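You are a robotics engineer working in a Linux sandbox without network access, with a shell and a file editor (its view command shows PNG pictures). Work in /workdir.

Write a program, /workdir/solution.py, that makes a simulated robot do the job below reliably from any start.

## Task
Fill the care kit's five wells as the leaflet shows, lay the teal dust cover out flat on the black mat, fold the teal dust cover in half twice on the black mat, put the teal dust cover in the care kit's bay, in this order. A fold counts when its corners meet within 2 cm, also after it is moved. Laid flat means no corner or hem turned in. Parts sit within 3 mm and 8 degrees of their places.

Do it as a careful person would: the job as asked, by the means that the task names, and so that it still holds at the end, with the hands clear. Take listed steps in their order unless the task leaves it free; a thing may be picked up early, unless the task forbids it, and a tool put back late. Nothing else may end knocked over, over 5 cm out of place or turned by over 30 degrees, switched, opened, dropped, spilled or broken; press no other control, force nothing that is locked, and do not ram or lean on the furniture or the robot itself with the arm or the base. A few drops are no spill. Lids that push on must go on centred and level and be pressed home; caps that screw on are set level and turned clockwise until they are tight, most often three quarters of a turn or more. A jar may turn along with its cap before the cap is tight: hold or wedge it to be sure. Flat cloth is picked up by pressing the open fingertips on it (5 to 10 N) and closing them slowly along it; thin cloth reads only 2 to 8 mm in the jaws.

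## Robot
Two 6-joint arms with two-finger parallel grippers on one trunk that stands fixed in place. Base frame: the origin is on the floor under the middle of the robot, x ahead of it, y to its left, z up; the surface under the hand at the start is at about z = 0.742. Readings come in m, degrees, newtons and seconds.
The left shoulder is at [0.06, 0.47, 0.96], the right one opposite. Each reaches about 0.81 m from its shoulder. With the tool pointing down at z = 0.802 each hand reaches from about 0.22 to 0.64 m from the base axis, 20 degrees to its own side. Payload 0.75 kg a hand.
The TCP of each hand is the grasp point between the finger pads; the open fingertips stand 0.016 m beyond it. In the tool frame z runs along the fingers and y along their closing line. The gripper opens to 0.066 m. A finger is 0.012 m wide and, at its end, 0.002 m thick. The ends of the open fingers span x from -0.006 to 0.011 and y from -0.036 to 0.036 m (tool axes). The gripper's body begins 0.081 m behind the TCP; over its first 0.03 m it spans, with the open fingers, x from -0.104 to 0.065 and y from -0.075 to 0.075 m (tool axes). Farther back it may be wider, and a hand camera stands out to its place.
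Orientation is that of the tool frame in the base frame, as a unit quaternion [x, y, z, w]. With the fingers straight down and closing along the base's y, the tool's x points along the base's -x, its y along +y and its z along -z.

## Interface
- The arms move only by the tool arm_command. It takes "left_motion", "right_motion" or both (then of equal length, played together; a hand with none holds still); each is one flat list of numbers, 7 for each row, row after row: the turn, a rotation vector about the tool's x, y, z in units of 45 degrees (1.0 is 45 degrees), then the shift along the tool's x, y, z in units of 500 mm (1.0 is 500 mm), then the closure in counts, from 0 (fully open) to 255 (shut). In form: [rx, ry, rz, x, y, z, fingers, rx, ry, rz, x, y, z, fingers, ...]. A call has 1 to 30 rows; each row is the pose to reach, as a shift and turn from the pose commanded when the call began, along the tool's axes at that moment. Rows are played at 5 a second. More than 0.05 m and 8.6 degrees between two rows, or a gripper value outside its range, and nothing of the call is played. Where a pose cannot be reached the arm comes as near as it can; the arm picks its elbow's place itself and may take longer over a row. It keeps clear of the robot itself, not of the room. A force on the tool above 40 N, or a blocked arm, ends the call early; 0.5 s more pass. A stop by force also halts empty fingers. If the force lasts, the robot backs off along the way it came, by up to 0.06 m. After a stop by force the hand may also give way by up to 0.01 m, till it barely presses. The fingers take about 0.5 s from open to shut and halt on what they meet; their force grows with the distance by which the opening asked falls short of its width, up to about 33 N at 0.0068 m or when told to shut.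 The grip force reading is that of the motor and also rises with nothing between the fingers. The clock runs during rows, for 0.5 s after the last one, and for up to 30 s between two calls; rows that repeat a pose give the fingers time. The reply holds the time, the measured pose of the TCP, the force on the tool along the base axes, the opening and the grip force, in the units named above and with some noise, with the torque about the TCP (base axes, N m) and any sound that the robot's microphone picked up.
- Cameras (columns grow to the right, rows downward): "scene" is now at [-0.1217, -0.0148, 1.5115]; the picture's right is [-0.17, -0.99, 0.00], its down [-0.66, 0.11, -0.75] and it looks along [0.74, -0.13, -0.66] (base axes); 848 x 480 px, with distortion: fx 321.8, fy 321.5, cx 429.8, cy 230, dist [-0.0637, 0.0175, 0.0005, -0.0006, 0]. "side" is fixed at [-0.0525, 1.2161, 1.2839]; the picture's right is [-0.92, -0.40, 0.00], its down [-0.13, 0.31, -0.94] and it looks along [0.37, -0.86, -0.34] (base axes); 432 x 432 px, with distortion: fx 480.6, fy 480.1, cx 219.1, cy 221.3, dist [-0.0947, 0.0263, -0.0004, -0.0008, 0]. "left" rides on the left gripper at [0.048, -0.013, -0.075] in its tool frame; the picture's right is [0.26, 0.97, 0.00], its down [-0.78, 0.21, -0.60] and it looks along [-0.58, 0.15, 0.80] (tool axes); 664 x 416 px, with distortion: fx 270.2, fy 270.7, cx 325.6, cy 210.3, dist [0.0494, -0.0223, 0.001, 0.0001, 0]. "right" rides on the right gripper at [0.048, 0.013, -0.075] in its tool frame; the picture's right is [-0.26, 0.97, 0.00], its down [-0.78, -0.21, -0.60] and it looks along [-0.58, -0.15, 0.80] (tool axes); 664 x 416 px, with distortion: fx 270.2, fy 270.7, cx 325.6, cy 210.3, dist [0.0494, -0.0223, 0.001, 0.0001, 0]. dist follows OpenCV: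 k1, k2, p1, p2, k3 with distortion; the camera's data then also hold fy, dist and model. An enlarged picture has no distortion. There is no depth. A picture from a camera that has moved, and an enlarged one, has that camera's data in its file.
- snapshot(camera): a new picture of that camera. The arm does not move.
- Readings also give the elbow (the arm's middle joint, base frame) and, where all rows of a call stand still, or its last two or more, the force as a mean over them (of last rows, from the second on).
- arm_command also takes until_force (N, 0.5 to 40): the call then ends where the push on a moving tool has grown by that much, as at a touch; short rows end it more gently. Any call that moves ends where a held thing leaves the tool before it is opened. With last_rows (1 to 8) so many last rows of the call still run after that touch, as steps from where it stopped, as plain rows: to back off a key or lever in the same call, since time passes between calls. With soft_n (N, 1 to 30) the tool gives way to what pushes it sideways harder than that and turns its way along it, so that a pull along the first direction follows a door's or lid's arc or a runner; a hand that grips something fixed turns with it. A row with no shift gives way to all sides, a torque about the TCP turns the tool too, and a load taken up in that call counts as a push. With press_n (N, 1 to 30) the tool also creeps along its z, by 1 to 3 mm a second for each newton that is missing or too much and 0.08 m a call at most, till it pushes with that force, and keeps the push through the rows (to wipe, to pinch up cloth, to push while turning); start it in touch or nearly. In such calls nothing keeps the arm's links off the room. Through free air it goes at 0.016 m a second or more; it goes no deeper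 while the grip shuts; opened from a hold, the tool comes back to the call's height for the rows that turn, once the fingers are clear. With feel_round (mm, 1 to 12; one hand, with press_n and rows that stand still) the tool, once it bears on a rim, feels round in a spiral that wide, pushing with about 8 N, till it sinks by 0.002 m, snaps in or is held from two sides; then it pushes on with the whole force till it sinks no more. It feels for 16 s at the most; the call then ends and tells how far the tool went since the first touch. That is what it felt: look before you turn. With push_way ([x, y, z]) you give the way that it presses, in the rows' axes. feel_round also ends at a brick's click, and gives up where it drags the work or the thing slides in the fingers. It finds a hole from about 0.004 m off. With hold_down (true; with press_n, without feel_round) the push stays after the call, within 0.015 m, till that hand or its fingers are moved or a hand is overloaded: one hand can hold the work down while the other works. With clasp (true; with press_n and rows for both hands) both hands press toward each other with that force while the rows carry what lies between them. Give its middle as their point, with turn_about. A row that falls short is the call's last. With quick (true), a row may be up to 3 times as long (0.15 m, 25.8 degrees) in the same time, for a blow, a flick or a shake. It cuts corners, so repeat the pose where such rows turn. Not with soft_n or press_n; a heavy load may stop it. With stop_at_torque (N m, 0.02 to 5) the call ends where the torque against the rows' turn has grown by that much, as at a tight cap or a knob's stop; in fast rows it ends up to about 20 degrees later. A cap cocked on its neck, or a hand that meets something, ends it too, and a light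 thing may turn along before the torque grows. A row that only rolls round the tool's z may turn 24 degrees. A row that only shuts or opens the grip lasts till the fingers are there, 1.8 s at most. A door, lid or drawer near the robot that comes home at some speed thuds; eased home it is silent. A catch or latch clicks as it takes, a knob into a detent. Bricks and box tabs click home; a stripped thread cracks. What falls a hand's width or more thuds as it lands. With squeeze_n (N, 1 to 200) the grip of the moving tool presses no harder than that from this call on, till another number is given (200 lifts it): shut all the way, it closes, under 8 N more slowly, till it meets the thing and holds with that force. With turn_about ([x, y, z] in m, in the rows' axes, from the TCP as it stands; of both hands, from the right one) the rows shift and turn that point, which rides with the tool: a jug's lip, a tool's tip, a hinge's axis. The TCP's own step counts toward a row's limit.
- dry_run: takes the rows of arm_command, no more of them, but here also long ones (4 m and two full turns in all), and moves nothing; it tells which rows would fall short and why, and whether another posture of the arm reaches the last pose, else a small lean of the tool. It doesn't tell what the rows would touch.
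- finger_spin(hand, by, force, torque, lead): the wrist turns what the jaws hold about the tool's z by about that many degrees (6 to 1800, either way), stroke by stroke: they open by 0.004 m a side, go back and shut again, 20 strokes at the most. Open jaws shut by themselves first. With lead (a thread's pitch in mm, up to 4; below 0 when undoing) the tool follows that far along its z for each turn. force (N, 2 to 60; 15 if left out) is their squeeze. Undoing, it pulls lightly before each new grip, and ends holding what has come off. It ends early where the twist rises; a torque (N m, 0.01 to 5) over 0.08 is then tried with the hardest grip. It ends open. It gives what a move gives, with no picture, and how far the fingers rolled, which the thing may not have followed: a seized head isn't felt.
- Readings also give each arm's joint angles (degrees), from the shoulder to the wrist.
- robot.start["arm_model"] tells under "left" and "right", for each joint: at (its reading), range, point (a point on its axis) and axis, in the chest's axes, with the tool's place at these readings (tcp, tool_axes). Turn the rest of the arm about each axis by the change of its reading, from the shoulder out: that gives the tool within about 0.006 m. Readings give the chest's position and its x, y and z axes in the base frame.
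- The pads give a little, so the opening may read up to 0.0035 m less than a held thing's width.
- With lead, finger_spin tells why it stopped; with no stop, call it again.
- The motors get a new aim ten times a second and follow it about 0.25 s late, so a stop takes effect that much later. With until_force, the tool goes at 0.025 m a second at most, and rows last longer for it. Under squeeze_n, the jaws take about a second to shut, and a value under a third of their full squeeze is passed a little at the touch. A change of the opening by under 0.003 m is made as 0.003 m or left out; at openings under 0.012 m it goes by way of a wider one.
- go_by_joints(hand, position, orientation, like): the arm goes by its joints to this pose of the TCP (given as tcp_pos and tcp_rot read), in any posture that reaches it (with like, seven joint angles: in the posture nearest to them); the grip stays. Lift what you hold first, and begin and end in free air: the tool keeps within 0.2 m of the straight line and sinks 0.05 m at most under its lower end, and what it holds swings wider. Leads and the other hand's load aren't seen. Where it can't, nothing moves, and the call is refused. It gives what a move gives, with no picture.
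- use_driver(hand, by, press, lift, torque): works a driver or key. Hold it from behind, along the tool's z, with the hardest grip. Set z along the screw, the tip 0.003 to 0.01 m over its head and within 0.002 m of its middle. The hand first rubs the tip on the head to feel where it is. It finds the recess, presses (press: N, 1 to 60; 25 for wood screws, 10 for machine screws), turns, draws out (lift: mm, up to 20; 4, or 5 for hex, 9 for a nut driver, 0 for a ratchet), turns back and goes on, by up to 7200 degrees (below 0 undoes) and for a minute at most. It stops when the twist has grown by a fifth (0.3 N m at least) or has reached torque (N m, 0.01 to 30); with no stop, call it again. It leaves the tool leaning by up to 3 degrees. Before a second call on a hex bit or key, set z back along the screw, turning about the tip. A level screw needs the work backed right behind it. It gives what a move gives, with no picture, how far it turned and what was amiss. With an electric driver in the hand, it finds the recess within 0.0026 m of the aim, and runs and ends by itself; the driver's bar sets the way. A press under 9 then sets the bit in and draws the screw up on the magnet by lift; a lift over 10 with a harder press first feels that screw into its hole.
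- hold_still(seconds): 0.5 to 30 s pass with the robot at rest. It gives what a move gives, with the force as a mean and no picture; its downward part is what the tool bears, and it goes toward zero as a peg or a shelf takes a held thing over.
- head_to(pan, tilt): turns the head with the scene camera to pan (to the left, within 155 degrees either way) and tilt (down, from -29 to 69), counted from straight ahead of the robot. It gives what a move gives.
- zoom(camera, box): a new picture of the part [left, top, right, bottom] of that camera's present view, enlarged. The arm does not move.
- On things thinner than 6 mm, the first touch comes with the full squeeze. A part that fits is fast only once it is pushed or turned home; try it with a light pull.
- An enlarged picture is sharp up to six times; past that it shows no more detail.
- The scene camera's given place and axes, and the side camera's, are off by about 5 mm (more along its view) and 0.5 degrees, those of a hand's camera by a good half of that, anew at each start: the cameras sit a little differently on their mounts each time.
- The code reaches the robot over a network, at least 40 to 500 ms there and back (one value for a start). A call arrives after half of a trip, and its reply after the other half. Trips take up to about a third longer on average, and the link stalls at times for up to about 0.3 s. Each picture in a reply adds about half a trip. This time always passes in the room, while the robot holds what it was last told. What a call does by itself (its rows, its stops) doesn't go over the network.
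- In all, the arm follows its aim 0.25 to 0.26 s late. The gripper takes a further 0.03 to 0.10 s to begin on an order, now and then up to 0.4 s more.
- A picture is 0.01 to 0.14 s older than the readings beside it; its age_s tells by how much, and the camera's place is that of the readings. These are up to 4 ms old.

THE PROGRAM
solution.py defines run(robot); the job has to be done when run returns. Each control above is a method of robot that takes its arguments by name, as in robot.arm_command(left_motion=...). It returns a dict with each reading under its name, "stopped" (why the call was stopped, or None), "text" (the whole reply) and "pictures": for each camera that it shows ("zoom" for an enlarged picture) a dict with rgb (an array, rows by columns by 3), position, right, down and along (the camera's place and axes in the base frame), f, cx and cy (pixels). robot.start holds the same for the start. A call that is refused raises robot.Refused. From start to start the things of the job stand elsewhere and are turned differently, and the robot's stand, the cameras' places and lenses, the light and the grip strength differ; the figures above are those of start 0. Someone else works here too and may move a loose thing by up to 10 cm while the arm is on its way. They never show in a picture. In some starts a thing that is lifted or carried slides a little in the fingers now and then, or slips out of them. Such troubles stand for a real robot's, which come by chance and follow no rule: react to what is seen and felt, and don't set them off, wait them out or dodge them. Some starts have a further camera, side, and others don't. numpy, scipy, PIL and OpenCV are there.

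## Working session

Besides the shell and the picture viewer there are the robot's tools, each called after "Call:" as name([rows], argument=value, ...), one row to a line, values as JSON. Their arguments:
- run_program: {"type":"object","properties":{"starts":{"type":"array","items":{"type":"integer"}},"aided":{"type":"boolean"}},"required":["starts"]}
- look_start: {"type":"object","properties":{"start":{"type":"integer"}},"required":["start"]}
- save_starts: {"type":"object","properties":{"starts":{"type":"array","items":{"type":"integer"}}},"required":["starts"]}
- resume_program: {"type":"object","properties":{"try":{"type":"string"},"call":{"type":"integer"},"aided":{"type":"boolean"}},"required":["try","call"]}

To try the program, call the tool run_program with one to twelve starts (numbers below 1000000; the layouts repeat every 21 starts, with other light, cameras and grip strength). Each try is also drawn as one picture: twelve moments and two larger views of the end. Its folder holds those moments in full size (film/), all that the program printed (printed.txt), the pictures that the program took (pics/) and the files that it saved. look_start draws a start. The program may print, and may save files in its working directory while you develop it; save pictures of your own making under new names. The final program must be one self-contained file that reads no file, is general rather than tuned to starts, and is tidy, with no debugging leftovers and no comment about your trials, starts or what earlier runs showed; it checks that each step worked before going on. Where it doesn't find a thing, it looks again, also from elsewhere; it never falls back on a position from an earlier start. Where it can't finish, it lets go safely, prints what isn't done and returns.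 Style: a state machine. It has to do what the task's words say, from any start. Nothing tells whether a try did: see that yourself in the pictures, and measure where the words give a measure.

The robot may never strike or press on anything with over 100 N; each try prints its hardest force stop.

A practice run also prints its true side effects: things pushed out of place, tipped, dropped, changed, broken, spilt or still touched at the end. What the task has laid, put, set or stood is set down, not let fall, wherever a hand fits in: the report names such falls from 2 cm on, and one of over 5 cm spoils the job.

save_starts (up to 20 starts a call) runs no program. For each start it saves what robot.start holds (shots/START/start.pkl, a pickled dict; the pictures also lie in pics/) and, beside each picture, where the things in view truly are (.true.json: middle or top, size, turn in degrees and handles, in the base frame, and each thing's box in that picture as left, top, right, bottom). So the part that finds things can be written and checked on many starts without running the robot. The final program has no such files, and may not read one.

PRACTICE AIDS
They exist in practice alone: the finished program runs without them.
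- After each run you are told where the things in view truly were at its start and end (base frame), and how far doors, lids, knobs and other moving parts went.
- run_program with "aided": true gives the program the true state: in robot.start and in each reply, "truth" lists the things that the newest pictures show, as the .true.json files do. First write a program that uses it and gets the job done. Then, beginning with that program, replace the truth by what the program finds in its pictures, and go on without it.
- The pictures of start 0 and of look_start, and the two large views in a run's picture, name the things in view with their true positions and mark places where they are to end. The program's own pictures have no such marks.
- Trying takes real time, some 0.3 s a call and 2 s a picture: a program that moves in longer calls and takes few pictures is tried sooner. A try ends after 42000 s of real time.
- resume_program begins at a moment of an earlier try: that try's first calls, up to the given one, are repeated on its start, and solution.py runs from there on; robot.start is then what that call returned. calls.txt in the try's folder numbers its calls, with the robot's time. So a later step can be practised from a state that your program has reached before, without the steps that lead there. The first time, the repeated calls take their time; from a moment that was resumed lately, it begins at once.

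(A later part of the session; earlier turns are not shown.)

```bash
cd /workdir/dev; cat old_p8_X.txt | sed -n '1,60p'; grep -n "def " old_p8_X.txt; cat old_p7_X.txt
```

```text
# ---------------------------------------------------------------- the job

ROLL, DIP, HEIGHT = 45, 48, 0.03
STRIP_TURN = 12.0  # the strip lies so far off the x axis that only its near corners overhang the table
OVERHANG = 0.027
# Laying the strip: how far the crease has still to go, and its height.
DRAPE = ((0.2, 0.16), (0.19, 0.143), (0.16, 0.127), (0.115, 0.105), (0.065, 0.072), (0.024, 0.034), (0.007, 0.013), (0.0, 0.007))
# Turning the strip's near half over: way along the strip, height, and share of the half turn.
RAISING = ((0.01, 0.035, 0.03), (0.015, 0.11, 0.2), (0.002, 0.245, 0.36))
LANDING = ((-0.174, 0.17, 0.55), (-0.124, 0.125, 0.68), (-0.074, 0.078, 0.81), (-0.039, 0.042, 0.92), (-0.018, 0.019, 1.0),
           (0.0, 0.009, 1.0))


class Job:
    def __init__(self, robot):
        self.rig = Rig(robot)
        self.mat = None
        self.blocks = []
        self.holder = None
        self.lays = self.rounds = 0
        self.span = None
        self.cloth = None
        self.missed = []
        self.kit, self.leaflet, self.heap_block = None, [], []
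        self.places, self.packed, self.tries = {}, set(), collections.Counter()
        self.number = self.move = self.load = self.direction = None
        self.turner = self.along = self.out = self.tail = None

    def rest_pose(self, name):
        arm = self.rig[name]
        bearing = SIDE[name] * 30
        return at(arm.shoulder[:2] + 0.28 * way(bearing), 1.06), attitude(bearing)

    def survey(self):
        rig = self.rig
        for name in HANDS:
            rig.jump(name, rig[name].posture(*self.rest_pose(name)))
        for pan, tilt in ((0, 48), (-15, 44), (15, 44), (0, 56)):
            rig.turn_head(pan, tilt)
            mat = find_mat(rig.look("scene"))
            if mat is None:
                continue
            camera = rig.enlarge(at(mat.outline(0.04), MAT_Z))
            fitted = fit_head(camera, mat)
            if fitted is not None:
                true, self.mat = fitted
                rig.head_turn, rig.head_shift = camera.axes.T @ true.axes, (true.pos - camera.pos) @ camera.axes
                rig.head = rig.head.placed(true.axes, true.pos)
                return "calibrate"
        raise Trouble("the black mat is not in sight")

    def calibrate(self):
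        rig = self.rig
        for name in HANDS:
            arm, cameras = rig[name], []
            for attempt in range(3):
                for q, _ in lookouts(arm, self.mat, 10 if attempt == 0 else 6, attempt):
                    rig.jump(name, q)
                    cameras.append(rig.look(name))
16:    def __init__(self, robot):
30:    def rest_pose(self, name):
35:    def survey(self):
53:    def calibrate(self):
70:    def resting(self, names):
74:    def park(self, names=HANDS):
80:    def on_table(self, point):
84:    def base_at(self, point):
92:    def around(self, number):
96:    def screens(self, kit):
99:    def see_half(self, side):
103:    def see_kit(self):
115:    def seated(self, camera, number):
124:    def see_table(self):
140:    def see_items(self, cameras):
147:    def next_item(self):
159:    def search(self):
172:    def free_spots(self, item, blocks, cost):
180:    def moves(self):
186:        def stretch(spots):
202:    def plan_item(self):
210:    def grasp(self):
253:    def bring(self, place, axes):
266:    def deliver(self):
287:    def lower(self, place, rows):
296:    def release(self, opening):
300:    def set_down(self):
311:    def feel_for_well(self):
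320:    def insert(self):
344:    def recover_item(self):
358:    def see_cloth(self, tag):
369:    def lies_flat(self, cloth):
379:    def inspect(self):
399:    def plan_pair(self, cloth, tips):
409:    def take(self, pinches):
419:    def put_down(self, names):
426:    def pick_up(self):
442:    def trail(self):
457:    def tail_of(self, cloth):
462:    def take_tail(self):
480:    def heap(self, place):
488:    def carry_pair(self, steps, speed=0.13):
493:    def lay_out(self):
522:    def see_folded(self, size, tag):
531:    def take_best(self, options):
540:    def smooth(self):
549:    def fold_once(self):
587:    def see_corner(self, near, along, tag):
598:    def take_corner(self):
626:    def fold_twice(self):
633:        def turn_page(steps, speed):
659:    def stow(self):
690:    def recover(self):

# ---------------------------------------------------------------- handling the cloth

STIFFNESS = np.array([340.0, 340.0, 340.0, 100.0, 100.0, 100.0])  # N m a radian, for each joint
PRESS = 7.0
LAYER = 0.002


class Slip(Trouble):
    """What a hand held has left it."""


class Pinch:
    """Where and how a hand pinches cloth.

    layers counts the cloth under the finger on the tool's -y and +y side; still is the side (-1 or 1) whose
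    finger stays put while the other sweeps, or 0 if both move.
    """

    def __init__(self, point, azimuth, tilt, opening, layers, still=0, cost=0.0):
        self.point, self.azimuth, self.tilt, self.opening = np.array(point[:2], float), azimuth, tilt, opening
        self.layers, self.still, self.cost = layers, still, cost
        self.base = MAT_Z

    def pose(self, rise=0.0, opening=None):
        """The tool's pose once the jaws have closed to this opening."""
        opening = max(self.opening if opening is None else opening, 2 * LAYER * max(*self.layers, 1))
        low, high = (max(LAYER * count - 0.001, 0.0006) for count in self.layers)
        bank = float(np.clip((high - low) / opening, -0.12, 0.12))
        centre = self.point + self.still * way(self.azimuth + 90) * (self.opening - opening) / 2
        level = (low + high) / 2 + self.still * (high - low - bank * opening) / 2
        level += 0.005 * abs(math.sin(math.radians(self.tilt)))
        return tip_pose(at(centre, self.base + level + rise), attitude(self.azimuth, self.tilt, math.degrees(bank)))

    def shut(self):
        """Where the fingers meet."""
        return self.point + self.still * way(self.azimuth + 90) * self.opening / 2


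def azimuth_of(axes):
    return heading(axes[:, 1]) - 90


def upright(arm, tip, azimuth):
    """The pose with the fingers' ends at tip, as upright as the reach and as near the azimuth as the wrist allows."""
    bearing = arm.bearing(tip)
    return leaned(arm, np.asarray(tip, float), attitude(bearing + np.clip(wrap(azimuth - bearing), -120, 120)))


def pinch_options(arm, point, jaw_way, opening, layers, still, blocks, cost=0.0):
    """The ways, best first, in which the arm can pinch with jaws that close along jaw_way."""
    options = []
    for flip in (1, -1):
        azimuth = jaw_way - 90 * flip
        swing = wrap(azimuth - arm.bearing(point))
        for tilt in (-40, -34, -28, -20, -10, 0, 10, 20, 28, 34, 40) if abs(swing) < 165 else ():
            plan = Pinch(point, azimuth, tilt, opening, layers[::flip], still * flip)
            stretch = [arm.stretch(*plan.pose(0.0, width)) for width in (opening, 0.0)]
            plan.cost = cost + (tilt / 25) ** 2 + (swing / 80) ** 2 + max(0, max(stretch) - 0.57) * 80
            if min(stretch) > 0.24 and max(stretch) < 0.588:
                options.append(plan)
    for plan in sorted(options, key=lambda plan: plan.cost):
        if hand_gap(plan.pose(), opening, blocks) > 0.005:
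            q = arm.posture(*plan.pose())
            if q is not None and abs(q[5]) < 2.88 and q[4] > 0.3 and forearm_gap(arm, q, blocks) > 0.01:
                yield plan


def plan_pinch(arm, outline, spot, jaw_way, blocks, weight, facing):
    """The best way for this arm to pinch the cloth at the spot, with jaws closing about along jaw_way; or None.

    If facing is a point, the hand's azimuth has to be toward it.
    """
    plans = []
    for off in sorted(range(-60, 61, 10), key=abs):
        cost = weight * (off / 20) ** 2
        if all(cost < plan.cost for plan in plans):
            point, opening = outline.bite(spot, jaw_way + off, 0.056)
            layers = (outline.inside(point + np.outer([-1, 1], way(jaw_way + off)) * opening / 2) > 0).astype(int)
            options = pinch_options(arm, point, jaw_way + off, opening, layers, layers[1] - layers[0], blocks, cost)
            plans += itertools.islice((plan for plan in options
                                       if facing is None or way(plan.azimuth) @ unit(facing[:2] - spot) > -0.1), 1)
    return min(plans, key=lambda plan: plan.cost, default=None)


def plan_tip_pinch(arm, outline, tip, blocks, facing=None):
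    """A pinch astride a pointed tip, or across the edge of a blunt one."""
    pointed = tip.angle < 118
    spot = tip.point + tip.inward * (0.022 if tip.angle < 85 else 0.016)
    return plan_pinch(arm, outline, spot, heading(tip.inward) + 90 * pointed, blocks, 1.0 if pointed else 0.3, facing)


def holds(arm):
    return arm.grip > 250 and arm.opening > 0.0003


def pressed(rig, postures, openings, forces):
    """Rows that follow the postures while the jaws change and the fingertips press down with these forces."""
    tracks = {}
    for name, track in postures.items():
        tracks[name] = rig.aims(name, track, openings.get(name))
        for row, q, force in zip(tracks[name], track[1:], np.linspace(*forces, len(track))[1:]):
            pos, _, points, ways = rig[name].chain(q)
            row[:6] -= force * Arm.jacobian(pos, points, ways)[2] / STIFFNESS
    return tracks


def touch_down(rig, poses, force):
    """Lowers the fingertips to these poses and presses; returns the postures at which they touch."""
    descent = rig.trace({name: [pose] for name, pose in poses.items()}, 0.035, 36)
    tracks = pressed(rig, descent, {}, (0.0, 0.0))
    for name, track in tracks.items():
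        pos, _, points, ways = rig[name].chain(descent[name][-1])
        track.append(track[-1] - np.r_[force * Arm.jacobian(pos, points, ways)[2] / STIFFNESS, 0])
    rig.send(tracks)
    return {name: track[-1] for name, track in descent.items()}


def dab(rig, spots, blocks=None, layers=1):
    """Presses cloth flat at these spots with shut fingers; without blocks, the hands go straight there."""
    def poses(rise):
        return {name: upright(rig[name], at(spot, MAT_Z + rise), rig[name].bearing(spot)) for name, spot in spots.items()}

    above = {name: [pose] for name, pose in poses(0.04).items()}
    if blocks is None:
        rig.move(above, opening=0.0)
    else:
        travel(rig, poses(0.04), blocks, 0.0)
    touch_down(rig, poses(0.001 + layers * LAYER), 5.0)
    rig.move(above, 0.08)


def pinch(rig, plans, blocks):
    """Presses the open fingertips down, closes them slowly and lifts a little; returns the hands that hold cloth."""
    travel(rig, {name: plan.pose(0.035) for name, plan in plans.items()}, blocks,
           {name: plan.opening for name, plan in plans.items()})
    return pinch_here(rig, plans)


def pinch_here(rig, plans):
    hook("hover", rig, plans)
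    postures = {name: [q] for name, q in touch_down(rig, {name: plan.pose() for name, plan in plans.items()}, PRESS).items()}
    hook("down", rig, plans)
    for share in np.linspace(1, 0, 17)[1:]:
        for name, plan in plans.items():
            q = rig[name].solve(*plan.pose(0.0, share * plan.opening), postures[name][-1])
            postures[name].append(postures[name][-1] if q is None else q)
    tracks = pressed(rig, postures, dict.fromkeys(plans, 0.0), (PRESS, 0.7 * PRESS))
    while tracks and not rig.send(tracks):
        done = max(int(min(np.interp(-rig[name].opening, [-plan.opening, 0], [0, 16]) for name, plan in plans.items())),
                   20 - len(next(iter(tracks.values()))))
        tracks = {name: track[done - 16:] for name, track in tracks.items()} if done < 16 else None
    hook("shut", rig, plans)
    rig.jaws(plans, 0.0)
    for _ in range(3):
        if rig.move({name: [plan.pose(0.035, 0.0)] for name, plan in plans.items()}, speed=0.05, opening=0.0):
            break
    hook("lift", rig, plans)
    return [name for name in plans if holds(rig[name])]


def carry_along(rig, postures, holders=None):
    """Moves hands, of which these or all hold something, and goes on after a stop as long as they still hold it."""
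    for _ in range(4):
        arrived = rig.follow(postures)
        if not all(holds(rig[name]) for name in holders or postures):
            raise Slip("the load slipped out of the fingers")
        if arrived:
            return
        done = int(np.argmin(sum(length(np.array(track) - rig[name].q) for name, track in postures.items())))
        postures = {name: [rig[name].q] + track[min(done + 1, len(track) - 1):] for name, track in postures.items()}
    raise Trouble(f"the hand keeps being stopped: {rig.stopped}")


def carry(rig, paths, speed=0.13):
    carry_along(rig, rig.trace(paths, speed, 36))


def held_path(rig, pinches, steps):
    """Poses that carry what these pinches hold, taut and as one piece, through steps of (place, rise, turn)."""
    poses = {name: plan.pose(0.0, 0.0) for name, plan in pinches.items()}
    tips = {name: pos + axes @ TIP for name, (pos, axes) in poses.items()}
    middle, paths = np.mean(list(tips.values()), 0), {}
    for name, (_, axes) in poses.items():
        offset = tips[name] - middle + 0.0013 * unit(tips[name] - middle)
        turns = [rot(UP * math.radians(turn)) for *_, turn in steps]
        paths[name] = [leaned(rig[name], at(place, middle[2] + rise) + turn @ offset, turn @ axes, 0.585)
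                       for (place, rise, _), turn in zip(steps, turns)]
    return paths


def let_go(rig, aways, opening=0.03):
    """Opens the jaws, each toward the given direction while its other finger stays put, and lifts them clear."""
    starts = {}
    for name, away in aways.items():
        axes = rig[name].pose[1]
        shift = axes[:, 1] * float(np.clip(3 * (at(away, 0.0) @ axes[:, 1]), -1, 1)) * opening / 2
        starts[name] = rig[name].tip + at(shift, max(shift[2], 0.0) + 0.001), axes
    rig.move({name: [leaned(rig[name], tip, axes, 0.588)] for name, (tip, axes) in starts.items()}, 0.02, opening=opening)
    rig.move({name: [leaned(rig[name], tip + at(aways[name] * out, up), axes, 0.588) for out, up in ((0.004, 0.025), (0.01, 0.06))]
              for name, (tip, axes) in starts.items()}, speed=0.08, opening=opening)


def flat_axes(side, direction, dip, roll=0.0):
    """Tool axes for a flat grip from the left or the right: one finger above the other, pointing down by dip."""
    return attitude(side * direction, 90 - dip) @ rot([0, 0, -side * math.radians(90 + roll)])


def flat_pose(tip, axes, opening):
    """The pose that puts the end of the lower finger at tip."""
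    return tip_pose(tip + axes[:, 1] * np.sign(axes[2, 1]) * opening / 2, axes)


def draw_out(rig, names, opening=0.018):
    """Opens leaning jaws above their lower fingers, and draws them back from the cloth."""
    paths = {}
    for name in names:
        tip, axes = rig[name].tip, rig[name].pose[1]
        tip = tip + axes[:, 1] * np.clip(3 * axes[2, 1], -1, 1) * opening / 2
        paths[name] = [leaned(rig[name], tip - back * axes[:, 2], axes, 0.588) for back in (0.0, 0.07)]
    rig.move({name: path[:1] for name, path in paths.items()}, 0.02, opening=opening)
    rig.move({name: path[1:] for name, path in paths.items()}, 0.06)


def pointing_in(arm, tip, dip, roll):
    """The pose at tip in which the fingers point across to the other side, as far as the reach allows."""
    for direction in range(-90, -44, 2):
        axes = flat_axes(SIDE[arm.name], direction, dip, roll)
        if arm.stretch(*tip_pose(tip, axes)) < 0.58:
            break
    return leaned(arm, np.asarray(tip), axes, 0.582)
```

```bash
cd /workdir/dev; sed -n '520,699p' old_p8_X.txt; cat p7_stroke.py
```

```text
    # ------------------------------------------------------------ folding and stowing

    def see_folded(self, size, tag):
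        """The cloth's outline, which has to be about a rectangle of this size."""
        self.park()
        cloth = self.see_cloth(tag)
        sides = cloth.rectangle()[2]
        if abs(sides - size).max() > 0.07 or not 0.75 < cloth.area / size.prod() < 1.45:
            raise Trouble("the dust cover has come out of its fold")
        return cloth

    def take_best(self, options):
        """Pinches in the best of these ways that keeps the hands apart; returns the pinches, or None after a miss."""
        choices = sorted(itertools.product(*options.values()), key=lambda plans: sum(plan.cost for plan in plans))
        for plans in choices:
            if len(plans) == 1 or between_hands(plans[0].pose(), plans[1].pose(), plans[0].opening) > 0.02:
                pinches = dict(zip(options, plans))
                return pinches if self.take(pinches) else None
        raise Trouble("the hands cannot pinch the dust cover where it lies")

    def smooth(self):
        """Presses down the corners, which curl where they were pinched."""
        corners = self.cloth.hem_corners()
        spots = corners + 0.013 * (unit(np.roll(corners, 1, 0) - corners) + unit(np.roll(corners, -1, 0) - corners)) / math.sqrt(2)
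        dab(self.rig, {"left": spots[1], "right": spots[2]}, self.blocks)
        dab(self.rig, {"left": spots[0], "right": spots[3]})
        hook("stage", self, "smoothed")
        return "fold_once"

    def fold_once(self):
        """Both hands pinch up the line midway between the long hems, and lay the hanging halves down as one strip.

        The strip runs away from the robot, with its hems toward the hand that is to turn its near corners over.
        """
        rig, cloth = self.rig, self.cloth
        self.turner = "left" if self.mat.centre[1] > 0 else "right"
        side, box, corners, options = SIDE[self.turner], cloth.box(), cloth.corners(), {}
        across, along = unit(box[1] - box[0]), unit(box[0] - box[3])
        for name, ends in zip(HANDS, (corners[:2], corners[:1:-1])):
            out = SIDE[name] * along
            hems = [cloth.edge(end - 0.06 * out, sign * across) for end, sign in zip(ends, (-1, 1))]
            bias, inset = (0.001, 0.026) if name == self.turner else (0.0, 0.014)
            middle = cloth.edge(np.mean(hems, 0) + 0.06 * out + bias * across, out)
            plans = pinch_options(rig[name], middle - inset * out, heading(across), 0.052, (1, 1), 0, self.blocks)
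            options[name] = [plan for plan in plans if wrap(plan.azimuth) * side > 0]
        pinches = self.take_best(options)
        if pinches is None:
            return "inspect"
        hook("stage", self, "ridge")
        crease = pinches[self.turner].point - pinches[OTHER[self.turner]].point
        self.along = way(side * STRIP_TURN)
        self.out = side * normal_of(self.along)
        start, turn = (rig["left"].tip + rig["right"].tip)[:2] / 2, side * STRIP_TURN - heading(crease)
        goal = [self.mat.centre[0] - TABLE_EDGE - OVERHANG, 0.152 * side] - 0.143 * self.out + (0.016 + length(crease) / 2) * self.along
        carry(rig, held_path(rig, pinches, [(start, 0.1, 0)]), 0.1)
        hook("half", self)
        for plan in pinches.values():
            plan.tilt = 0
        carry(rig, held_path(rig, pinches, [(start, 0.18, 0), ((start + goal) / 2 + 0.09 * self.out, 0.18, turn / 2),
                                            (goal + 0.2 * self.out, 0.175, turn)]), 0.11)
        rig.wait(0.6)
        hook("stage", self, "hanging")
        carry(rig, held_path(rig, pinches, [(goal + left * self.out, rise, turn) for left, rise in DRAPE]), 0.08)
        hook("stage", self, "strip")
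        let_go(rig, {self.turner: -self.out}, 0.04)
        return "take_corner"

    def see_corner(self, near, along, tag):
        """The strip's outer corner near this point, at the end that faces this way."""
        view = [near + ahead * along + aside * self.out for ahead in (-0.12, 0.06) for aside in (-0.19, 0.06)]
        camera = self.rig.enlarge(at(view, MAT_Z))
        cloth = find_cloth(camera, MAT_Z + 0.003)
        if cloth is None:
            raise Trouble("the dust cover is not in sight")
        corner = cloth.outer_corner(near, along, self.out)
        hook("corner", self, camera, tag, near, corner)
        return corner

    def take_corner(self):
        """One hand keeps its pinch on the crease; the other slips a finger under the two overhanging corners and grips them."""
        rig, name, side, opening = self.rig, self.turner, SIDE[self.turner], 0.05
        holder, aside = rig[OTHER[name]], np.array([0.0, 0.055 * side])
        corner = self.see_corner(holder.tip[:2] - 0.016 * self.along + 0.145 * self.out, -self.along, "near")
        grip = corner + 0.026 * self.along - 0.027 * self.out
        under = np.array([self.mat.centre[0] - TABLE_EDGE - 0.023, grip[1]])
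        carry(rig, {holder.name: [tip_pose(holder.tip, rot(at(self.along, 0.0) * side * math.radians(16)) @ holder.pose[1])]})
        travel(rig, {name: flat_pose(at(under + aside, MAT_Z + 0.03), flat_axes(side, -110, 50), opening)}, self.blocks, opening)
        hook("eye", self, name, "eye")
        for direction in range(-106, -130, -4):
            axes, low = flat_axes(side, direction, 50), MAT_Z - 0.015
            way_in = rig.trace({name: [flat_pose(at(spot, z), axes, opening) for spot, z in (
                (under + aside, MAT_Z + 0.02), (under + aside, low), (under, low), ((under + grip) / 2, MAT_Z - 0.004),
                (grip, MAT_Z + 0.002))]}, 0.05, 36)
            if rig.allows(name, way_in[name]):
                break
        hook("note", "direction", direction)
        if not rig.follow(way_in):
            raise Trouble(f"the hand was stopped at the table's edge: {rig.stopped}")
        hook("eye", self, name, "under")
        rig.move({name: [flat_pose(at(grip, MAT_Z + 0.004), axes, 0.0)]}, 0.03, opening=0.0)
        rig.jaws([name], 0.0)
        hook("eye", self, name, "shut")
        if not holds(rig[name]):
            raise Slip("the fingers missed the dust cover's corners")
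        return "fold_twice"

    def fold_twice(self):
        """Both hands turn the strip's near half over like a page, and set its corners on the far ones."""
        rig, name, side, along, out = self.rig, self.turner, SIDE[self.turner], self.along, self.out
        turner, holder = rig[name], rig[OTHER[name]]
        start, azimuth, direction = holder.tip[:2], azimuth_of(holder.pose[1]), side * heading(turner.pose[1][:, 2])
        apart = (turner.tip[:2] - start) @ out

        def turn_page(steps, speed):
            paths = {holder.name: [], name: []}
            for spot, rise, share in steps:
                lean = rot(at(along, 0.0) * side * math.radians(np.interp(share, [0, 0.5, 1], [16, 35, 12])))
                tip = at(spot, MAT_Z + rise + np.interp(share, [0.7, 1], [0, 0.013]))
                paths[holder.name].append(leaned(holder, tip, lean @ attitude(azimuth - side * min(108, 135 * share)), 0.585))
                axes = flat_axes(side, direction + (-62 - direction) * share, 50 - 5 * share, 180 * share)
                paths[name].append(leaned(turner, at(spot + (apart + 0.004 * share) * out, MAT_Z + rise), axes, 0.585))
            carry(rig, paths, speed)

        turn_page([(start + ahead * along - 0.09 * rise * out, rise, share) for ahead, rise, share in RAISING], 0.1)
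        self.tail = self.see_corner(start + 0.285 * along + 0.145 * out, along, "tail")
        goal = self.tail - 0.018 * along - (0.017 + apart) * out
        hook("both", self, name, "top")
        turn_page([(goal + ahead * along, rise, share) for ahead, rise, share in LANDING[:4]], 0.085)
        hook("both", self, name, "hover")
        turn_page([(goal + ahead * along, rise, share) for ahead, rise, share in LANDING[4:]], 0.085)
        hook("both", self, name, "landed")
        tip, axes = turner.tip, turner.pose[1]
        back = -at(unit(axes[:2, 2]), 0.0)
        rig.move({name: [flat_pose(tip, axes, 0.016)]}, 0.02, opening=0.016)
        rig.move({name: [flat_pose(tip + 0.035 * back, axes, 0.016), flat_pose(tip + 0.05 * back + 0.05 * UP, axes, 0.016)]}, 0.05)
        rig.move({name: [tip_pose(tip + 0.08 * back + 0.14 * UP, flat_axes(side, -70, 65, 110))]})
        let_go(rig, {holder.name: -out}, 0.04)
        return "stow"

    def stow(self):
        """The right hand takes the packet by its spine and trails it low over the case's rim, so that the corners stay stacked."""
        rig, cloth, opening = self.rig, self.see_folded(PACKET, "packet"), 0.035
        hook("stack", self, "mat")
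        self.see_kit()
        middle, out, sides = cloth.rectangle()
        out = -out * np.sign(out[0])
        near = middle + out * (sides[1] / 2 - 0.04)
        near = np.mean([cloth.edge(near + side * sides[0] / 2, side) for side in (normal_of(out), -normal_of(out))], 0)
        spot = cloth.edge(near + 0.03 * out, out)
        jaw_way = max(heading(out) % 360, rig["right"].bearing(spot) + 127)
        plans = pinch_options(rig["right"], spot - way(jaw_way) * (opening / 2 - 0.008), jaw_way, opening, (4, 0), -1, self.blocks)
        pinches = self.take_best({"right": (plan for plan in plans if wrap(plan.azimuth) < 0)})
        if pinches is None:
            return "stow"
        hook("stage", self, "scooped")
        spot, turn, (x, y) = pinches["right"].shut() + 0.04 * out, 270 - jaw_way, self.kit.bay - [0.025, 0]
        steps = [(spot, 0.03, 0)]
        for share in (0.25, 0.5, 0.75, 1.0):
            spot = spot + 0.035 * way(heading(out) + (270 - heading(out) % 360) * (1.1 * share + 0.2))
            steps.append((spot, 0.03 + 0.04 * share, turn * share))
        steps += [([x, y + aside], rise, turn) for aside, rise in
                  ((0.17, 0.07), (-0.03, 0.07), (-0.07, 0.048), (-0.088, 0.025), (-0.092, 0.008))]
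        carry(rig, held_path(rig, pinches, steps), 0.09)
        hook("stage", self, "laid")
        let_go(rig, {"right": np.zeros(2)}, 0.025)
        self.park()
        hook("bay", self)
        hook("stack", self, "bay")
        return None

    def recover(self):
        """After a slip: sets down what a hand still holds, and looks afresh."""
        held = [name for name in HANDS if holds(self.rig[name])]
        if len(held) == 1:
            self.holder = held[0]
            let_go(self.rig, {OTHER[held[0]]: np.zeros(2)})
            self.park([OTHER[held[0]]])
            return "trail"
        self.put_down(HANDS)
        return "inspect"


class Stroke:
    """One finger pins the layers down, by bite inside a corner, while the other sweeps along the way out to its tip."""

    def __init__(self, arm, corner, out, bite, layers, steepest, still, tilt):
        self.arm, self.corner, self.out, self.bite = arm, corner, out, bite
        self.steepest, self.still, self.tilt = math.radians(steepest), still, tilt
        self.pin, self.pile = corner - bite * out, min(LAYER * layers, 0.007)
        self.azimuth, self.widest = heading(out) + 90 * still, min(bite + 0.011, 0.062)

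    def pose(self, opening, sweeping=0.0, rise=0.0):
        """The pose at this opening, with the sweeping finger so high above the mat, or as near to that as it comes."""
        bank = float(np.clip(math.atan2(self.pile - sweeping, max(opening, 0.004)), -self.steepest, self.steepest))
        height = self.pile - opening * math.sin(bank) / 2 + 0.002 * abs(math.sin(bank))
        height += 0.005 * abs(math.sin(math.radians(self.tilt))) + rise
        return tip_pose(at(self.pin + self.out * opening * math.cos(bank) / 2, MAT_Z + height),
                        attitude(self.azimuth, self.tilt, self.still * math.degrees(bank)))

    def carried(self, spot, height, turn):
        """The pose with the shut fingers at this spot, turned by so much and as upright as the reach allows."""
        return leaned(self.arm, at(spot, MAT_Z + height), attitude(self.azimuth + turn), 0.58)


def plan_stroke(rig, name, corner, out, bite, layers, blocks, onward=None):
    """The best stroke for this hand at the corner; onward gives the poses that it must then be able to go through."""
    arm, options, bank = rig[name], [], min(6 * layers, 24)
    for off, share, still, tilt in itertools.product(range(-32, 33, 8), (1, 0.75, 0.5), (1, -1), range(-48, 49, 4)):
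        stroke = Stroke(arm, corner, way(heading(out) + off), bite, layers, share * bank, still, tilt)
        swing = wrap(stroke.azimuth - arm.bearing(corner))
        if abs(swing) < 165 and arm.stretch(*stroke.pose(0.0)) < 0.588:
            poses = [stroke.pose(opening) for opening in (stroke.widest, 0.015, 0.0)]
            stretch = max(arm.stretch(*pose) for pose in poses)
            cost = (off / 14) ** 2 + 4 * (1 - share) + (tilt / 25) ** 2 + (swing / 80) ** 2 + 80 * max(stretch - 0.57, 0)
            options += [(cost, stroke, poses)] * bool(stretch < 0.588)
    for bend, (_, stroke, poses) in itertools.product((0.5, 0.3), sorted(options, key=lambda option: option[0])):
        if any(hand_gap(pose, opening, blocks) < 0.004 or least_gap([DECK], pose[0] + BODY_POINTS @ pose[1].T) < 0.02
               for pose, opening in zip(poses, (stroke.widest, 0.015, 0.0))):
            continue
        postures = [arm.posture(*pose) for pose in poses]
        if all(q is not None and abs(q[5]) < 2.88 and q[4] > bend and forearm_gap(arm, q, blocks) > 0.01 for q in postures):
            try:
                if onward is not None:
                    rig.trace({name: onward(stroke)}, 0.2, 60, {name: postures[-1]})
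                return stroke
            except Trouble:
                continue
    raise Trouble(f"the {name} hand cannot work at the corner at {np.round(corner, 3)}")


def play_strokes(rig, strokes, keys):
    """Takes the hands through keys of (rows to get there, share of the widest opening, the sweeping finger's
    height over the pinning one or None for on the mat, height of both, force)."""
    tracks, shares = {}, []
    for name, stroke in strokes.items():
        arm, postures = rig[name], [rig[name].q]
        marks = np.array([(share, 0.0 if over is None else stroke.pile + over, *rest) for _, share, over, *rest in keys])
        steps = np.vstack([np.linspace(a, b, key[0] + 1)[1:] for a, b, key in zip(marks, marks[1:], keys[1:])])
        for share, sweeping, rise, _ in steps:
            q = arm.solve(*stroke.pose(share * stroke.widest, sweeping, rise), postures[-1])
            postures.append(postures[-1] if q is None else q)
        tracks[name], shares = rig.aims(name, postures), steps[:, 0]
        for row, q, (share, _, _, force) in zip(tracks[name], postures[1:], steps):
            pos, _, points, ways = arm.chain(q)
            row[:6] -= force * Arm.jacobian(pos, points, ways)[2] / STIFFNESS
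            row[6] = counts(share * stroke.widest)
    done = 0
    while done < len(shares) and not rig.send({name: track[done:] for name, track in tracks.items()}):
        reached = np.mean([rig[name].opening / stroke.widest for name, stroke in strokes.items()])
        done = max(done + 3, int(np.argmin(abs(shares - reached))))


def scoop_again(rig, strokes):
    """Closes the pressing fingertips slowly, so that they gather up the corner, and lifts it a little."""
    hook("stroke", rig, strokes, "down")
    play_strokes(rig, strokes, [(0, 1, None, 0, PRESS), (14, 0, None, 0, 0.7 * PRESS)])
    rig.jaws(strokes, 0.0)
    hook("stroke", rig, strokes, "shut")
    for _ in range(3):
        if rig.move({name: [stroke.pose(0.0, stroke.pile, 0.025)] for name, stroke in strokes.items()}, 0.05):
            break
    hook("stroke", rig, strokes, "lifted")


def scoop(rig, strokes, blocks):
    travel(rig, {name: stroke.pose(stroke.widest, 0.0, 0.03) for name, stroke in strokes.items()}, blocks,
           {name: stroke.widest for name, stroke in strokes.items()})
    play_strokes(rig, strokes, [(0, 1, None, 0.03, 0), (5, 1, None, 0, 0), (1, 1, None, 0, PRESS)])
    scoop_again(rig, strokes)


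def iron(rig, strokes, blocks):
    """Pins the cloth with shut fingers and opens them, so that one strokes the corner out flat."""
    travel(rig, {name: stroke.pose(0.0, stroke.pile, 0.04) for name, stroke in strokes.items()}, blocks, 0.0, 0.8)
    play_strokes(rig, strokes, [(0, 0, 0, 0.04, 0), (5, 0, 0, 0, 0), (1, 0, 0, 0, PRESS)])
    play_strokes(rig, strokes, [(0, 0, 0, 0, PRESS), (3, 0.3, 0.003, 0, PRESS), (7, 1, 0.003, 0, PRESS)])
    rig.move({name: [stroke.pose(stroke.widest, stroke.pile, 0.045)] for name, stroke in strokes.items()}, 0.08)
    hook("stroke", rig, strokes, "ironed")


def mirrored(direction, crease):
    return 2 * (direction @ crease) * crease - direction


def flip_path(stroke, goal, crease, height):
    """Poses that turn a scooped corner over a crease of this direction and set its tip on the goal."""
    out = mirrored(stroke.out, crease)
    end, turn = goal - stroke.bite * out, wrap(heading(-out) - heading(stroke.out))
    return [stroke.carried(stroke.pin + share * (end - stroke.pin), 2 * stroke.pile + 0.003 + rise * height,
                           turn * min(1.0, 1.15 * share)) for share, rise in ARC]
```

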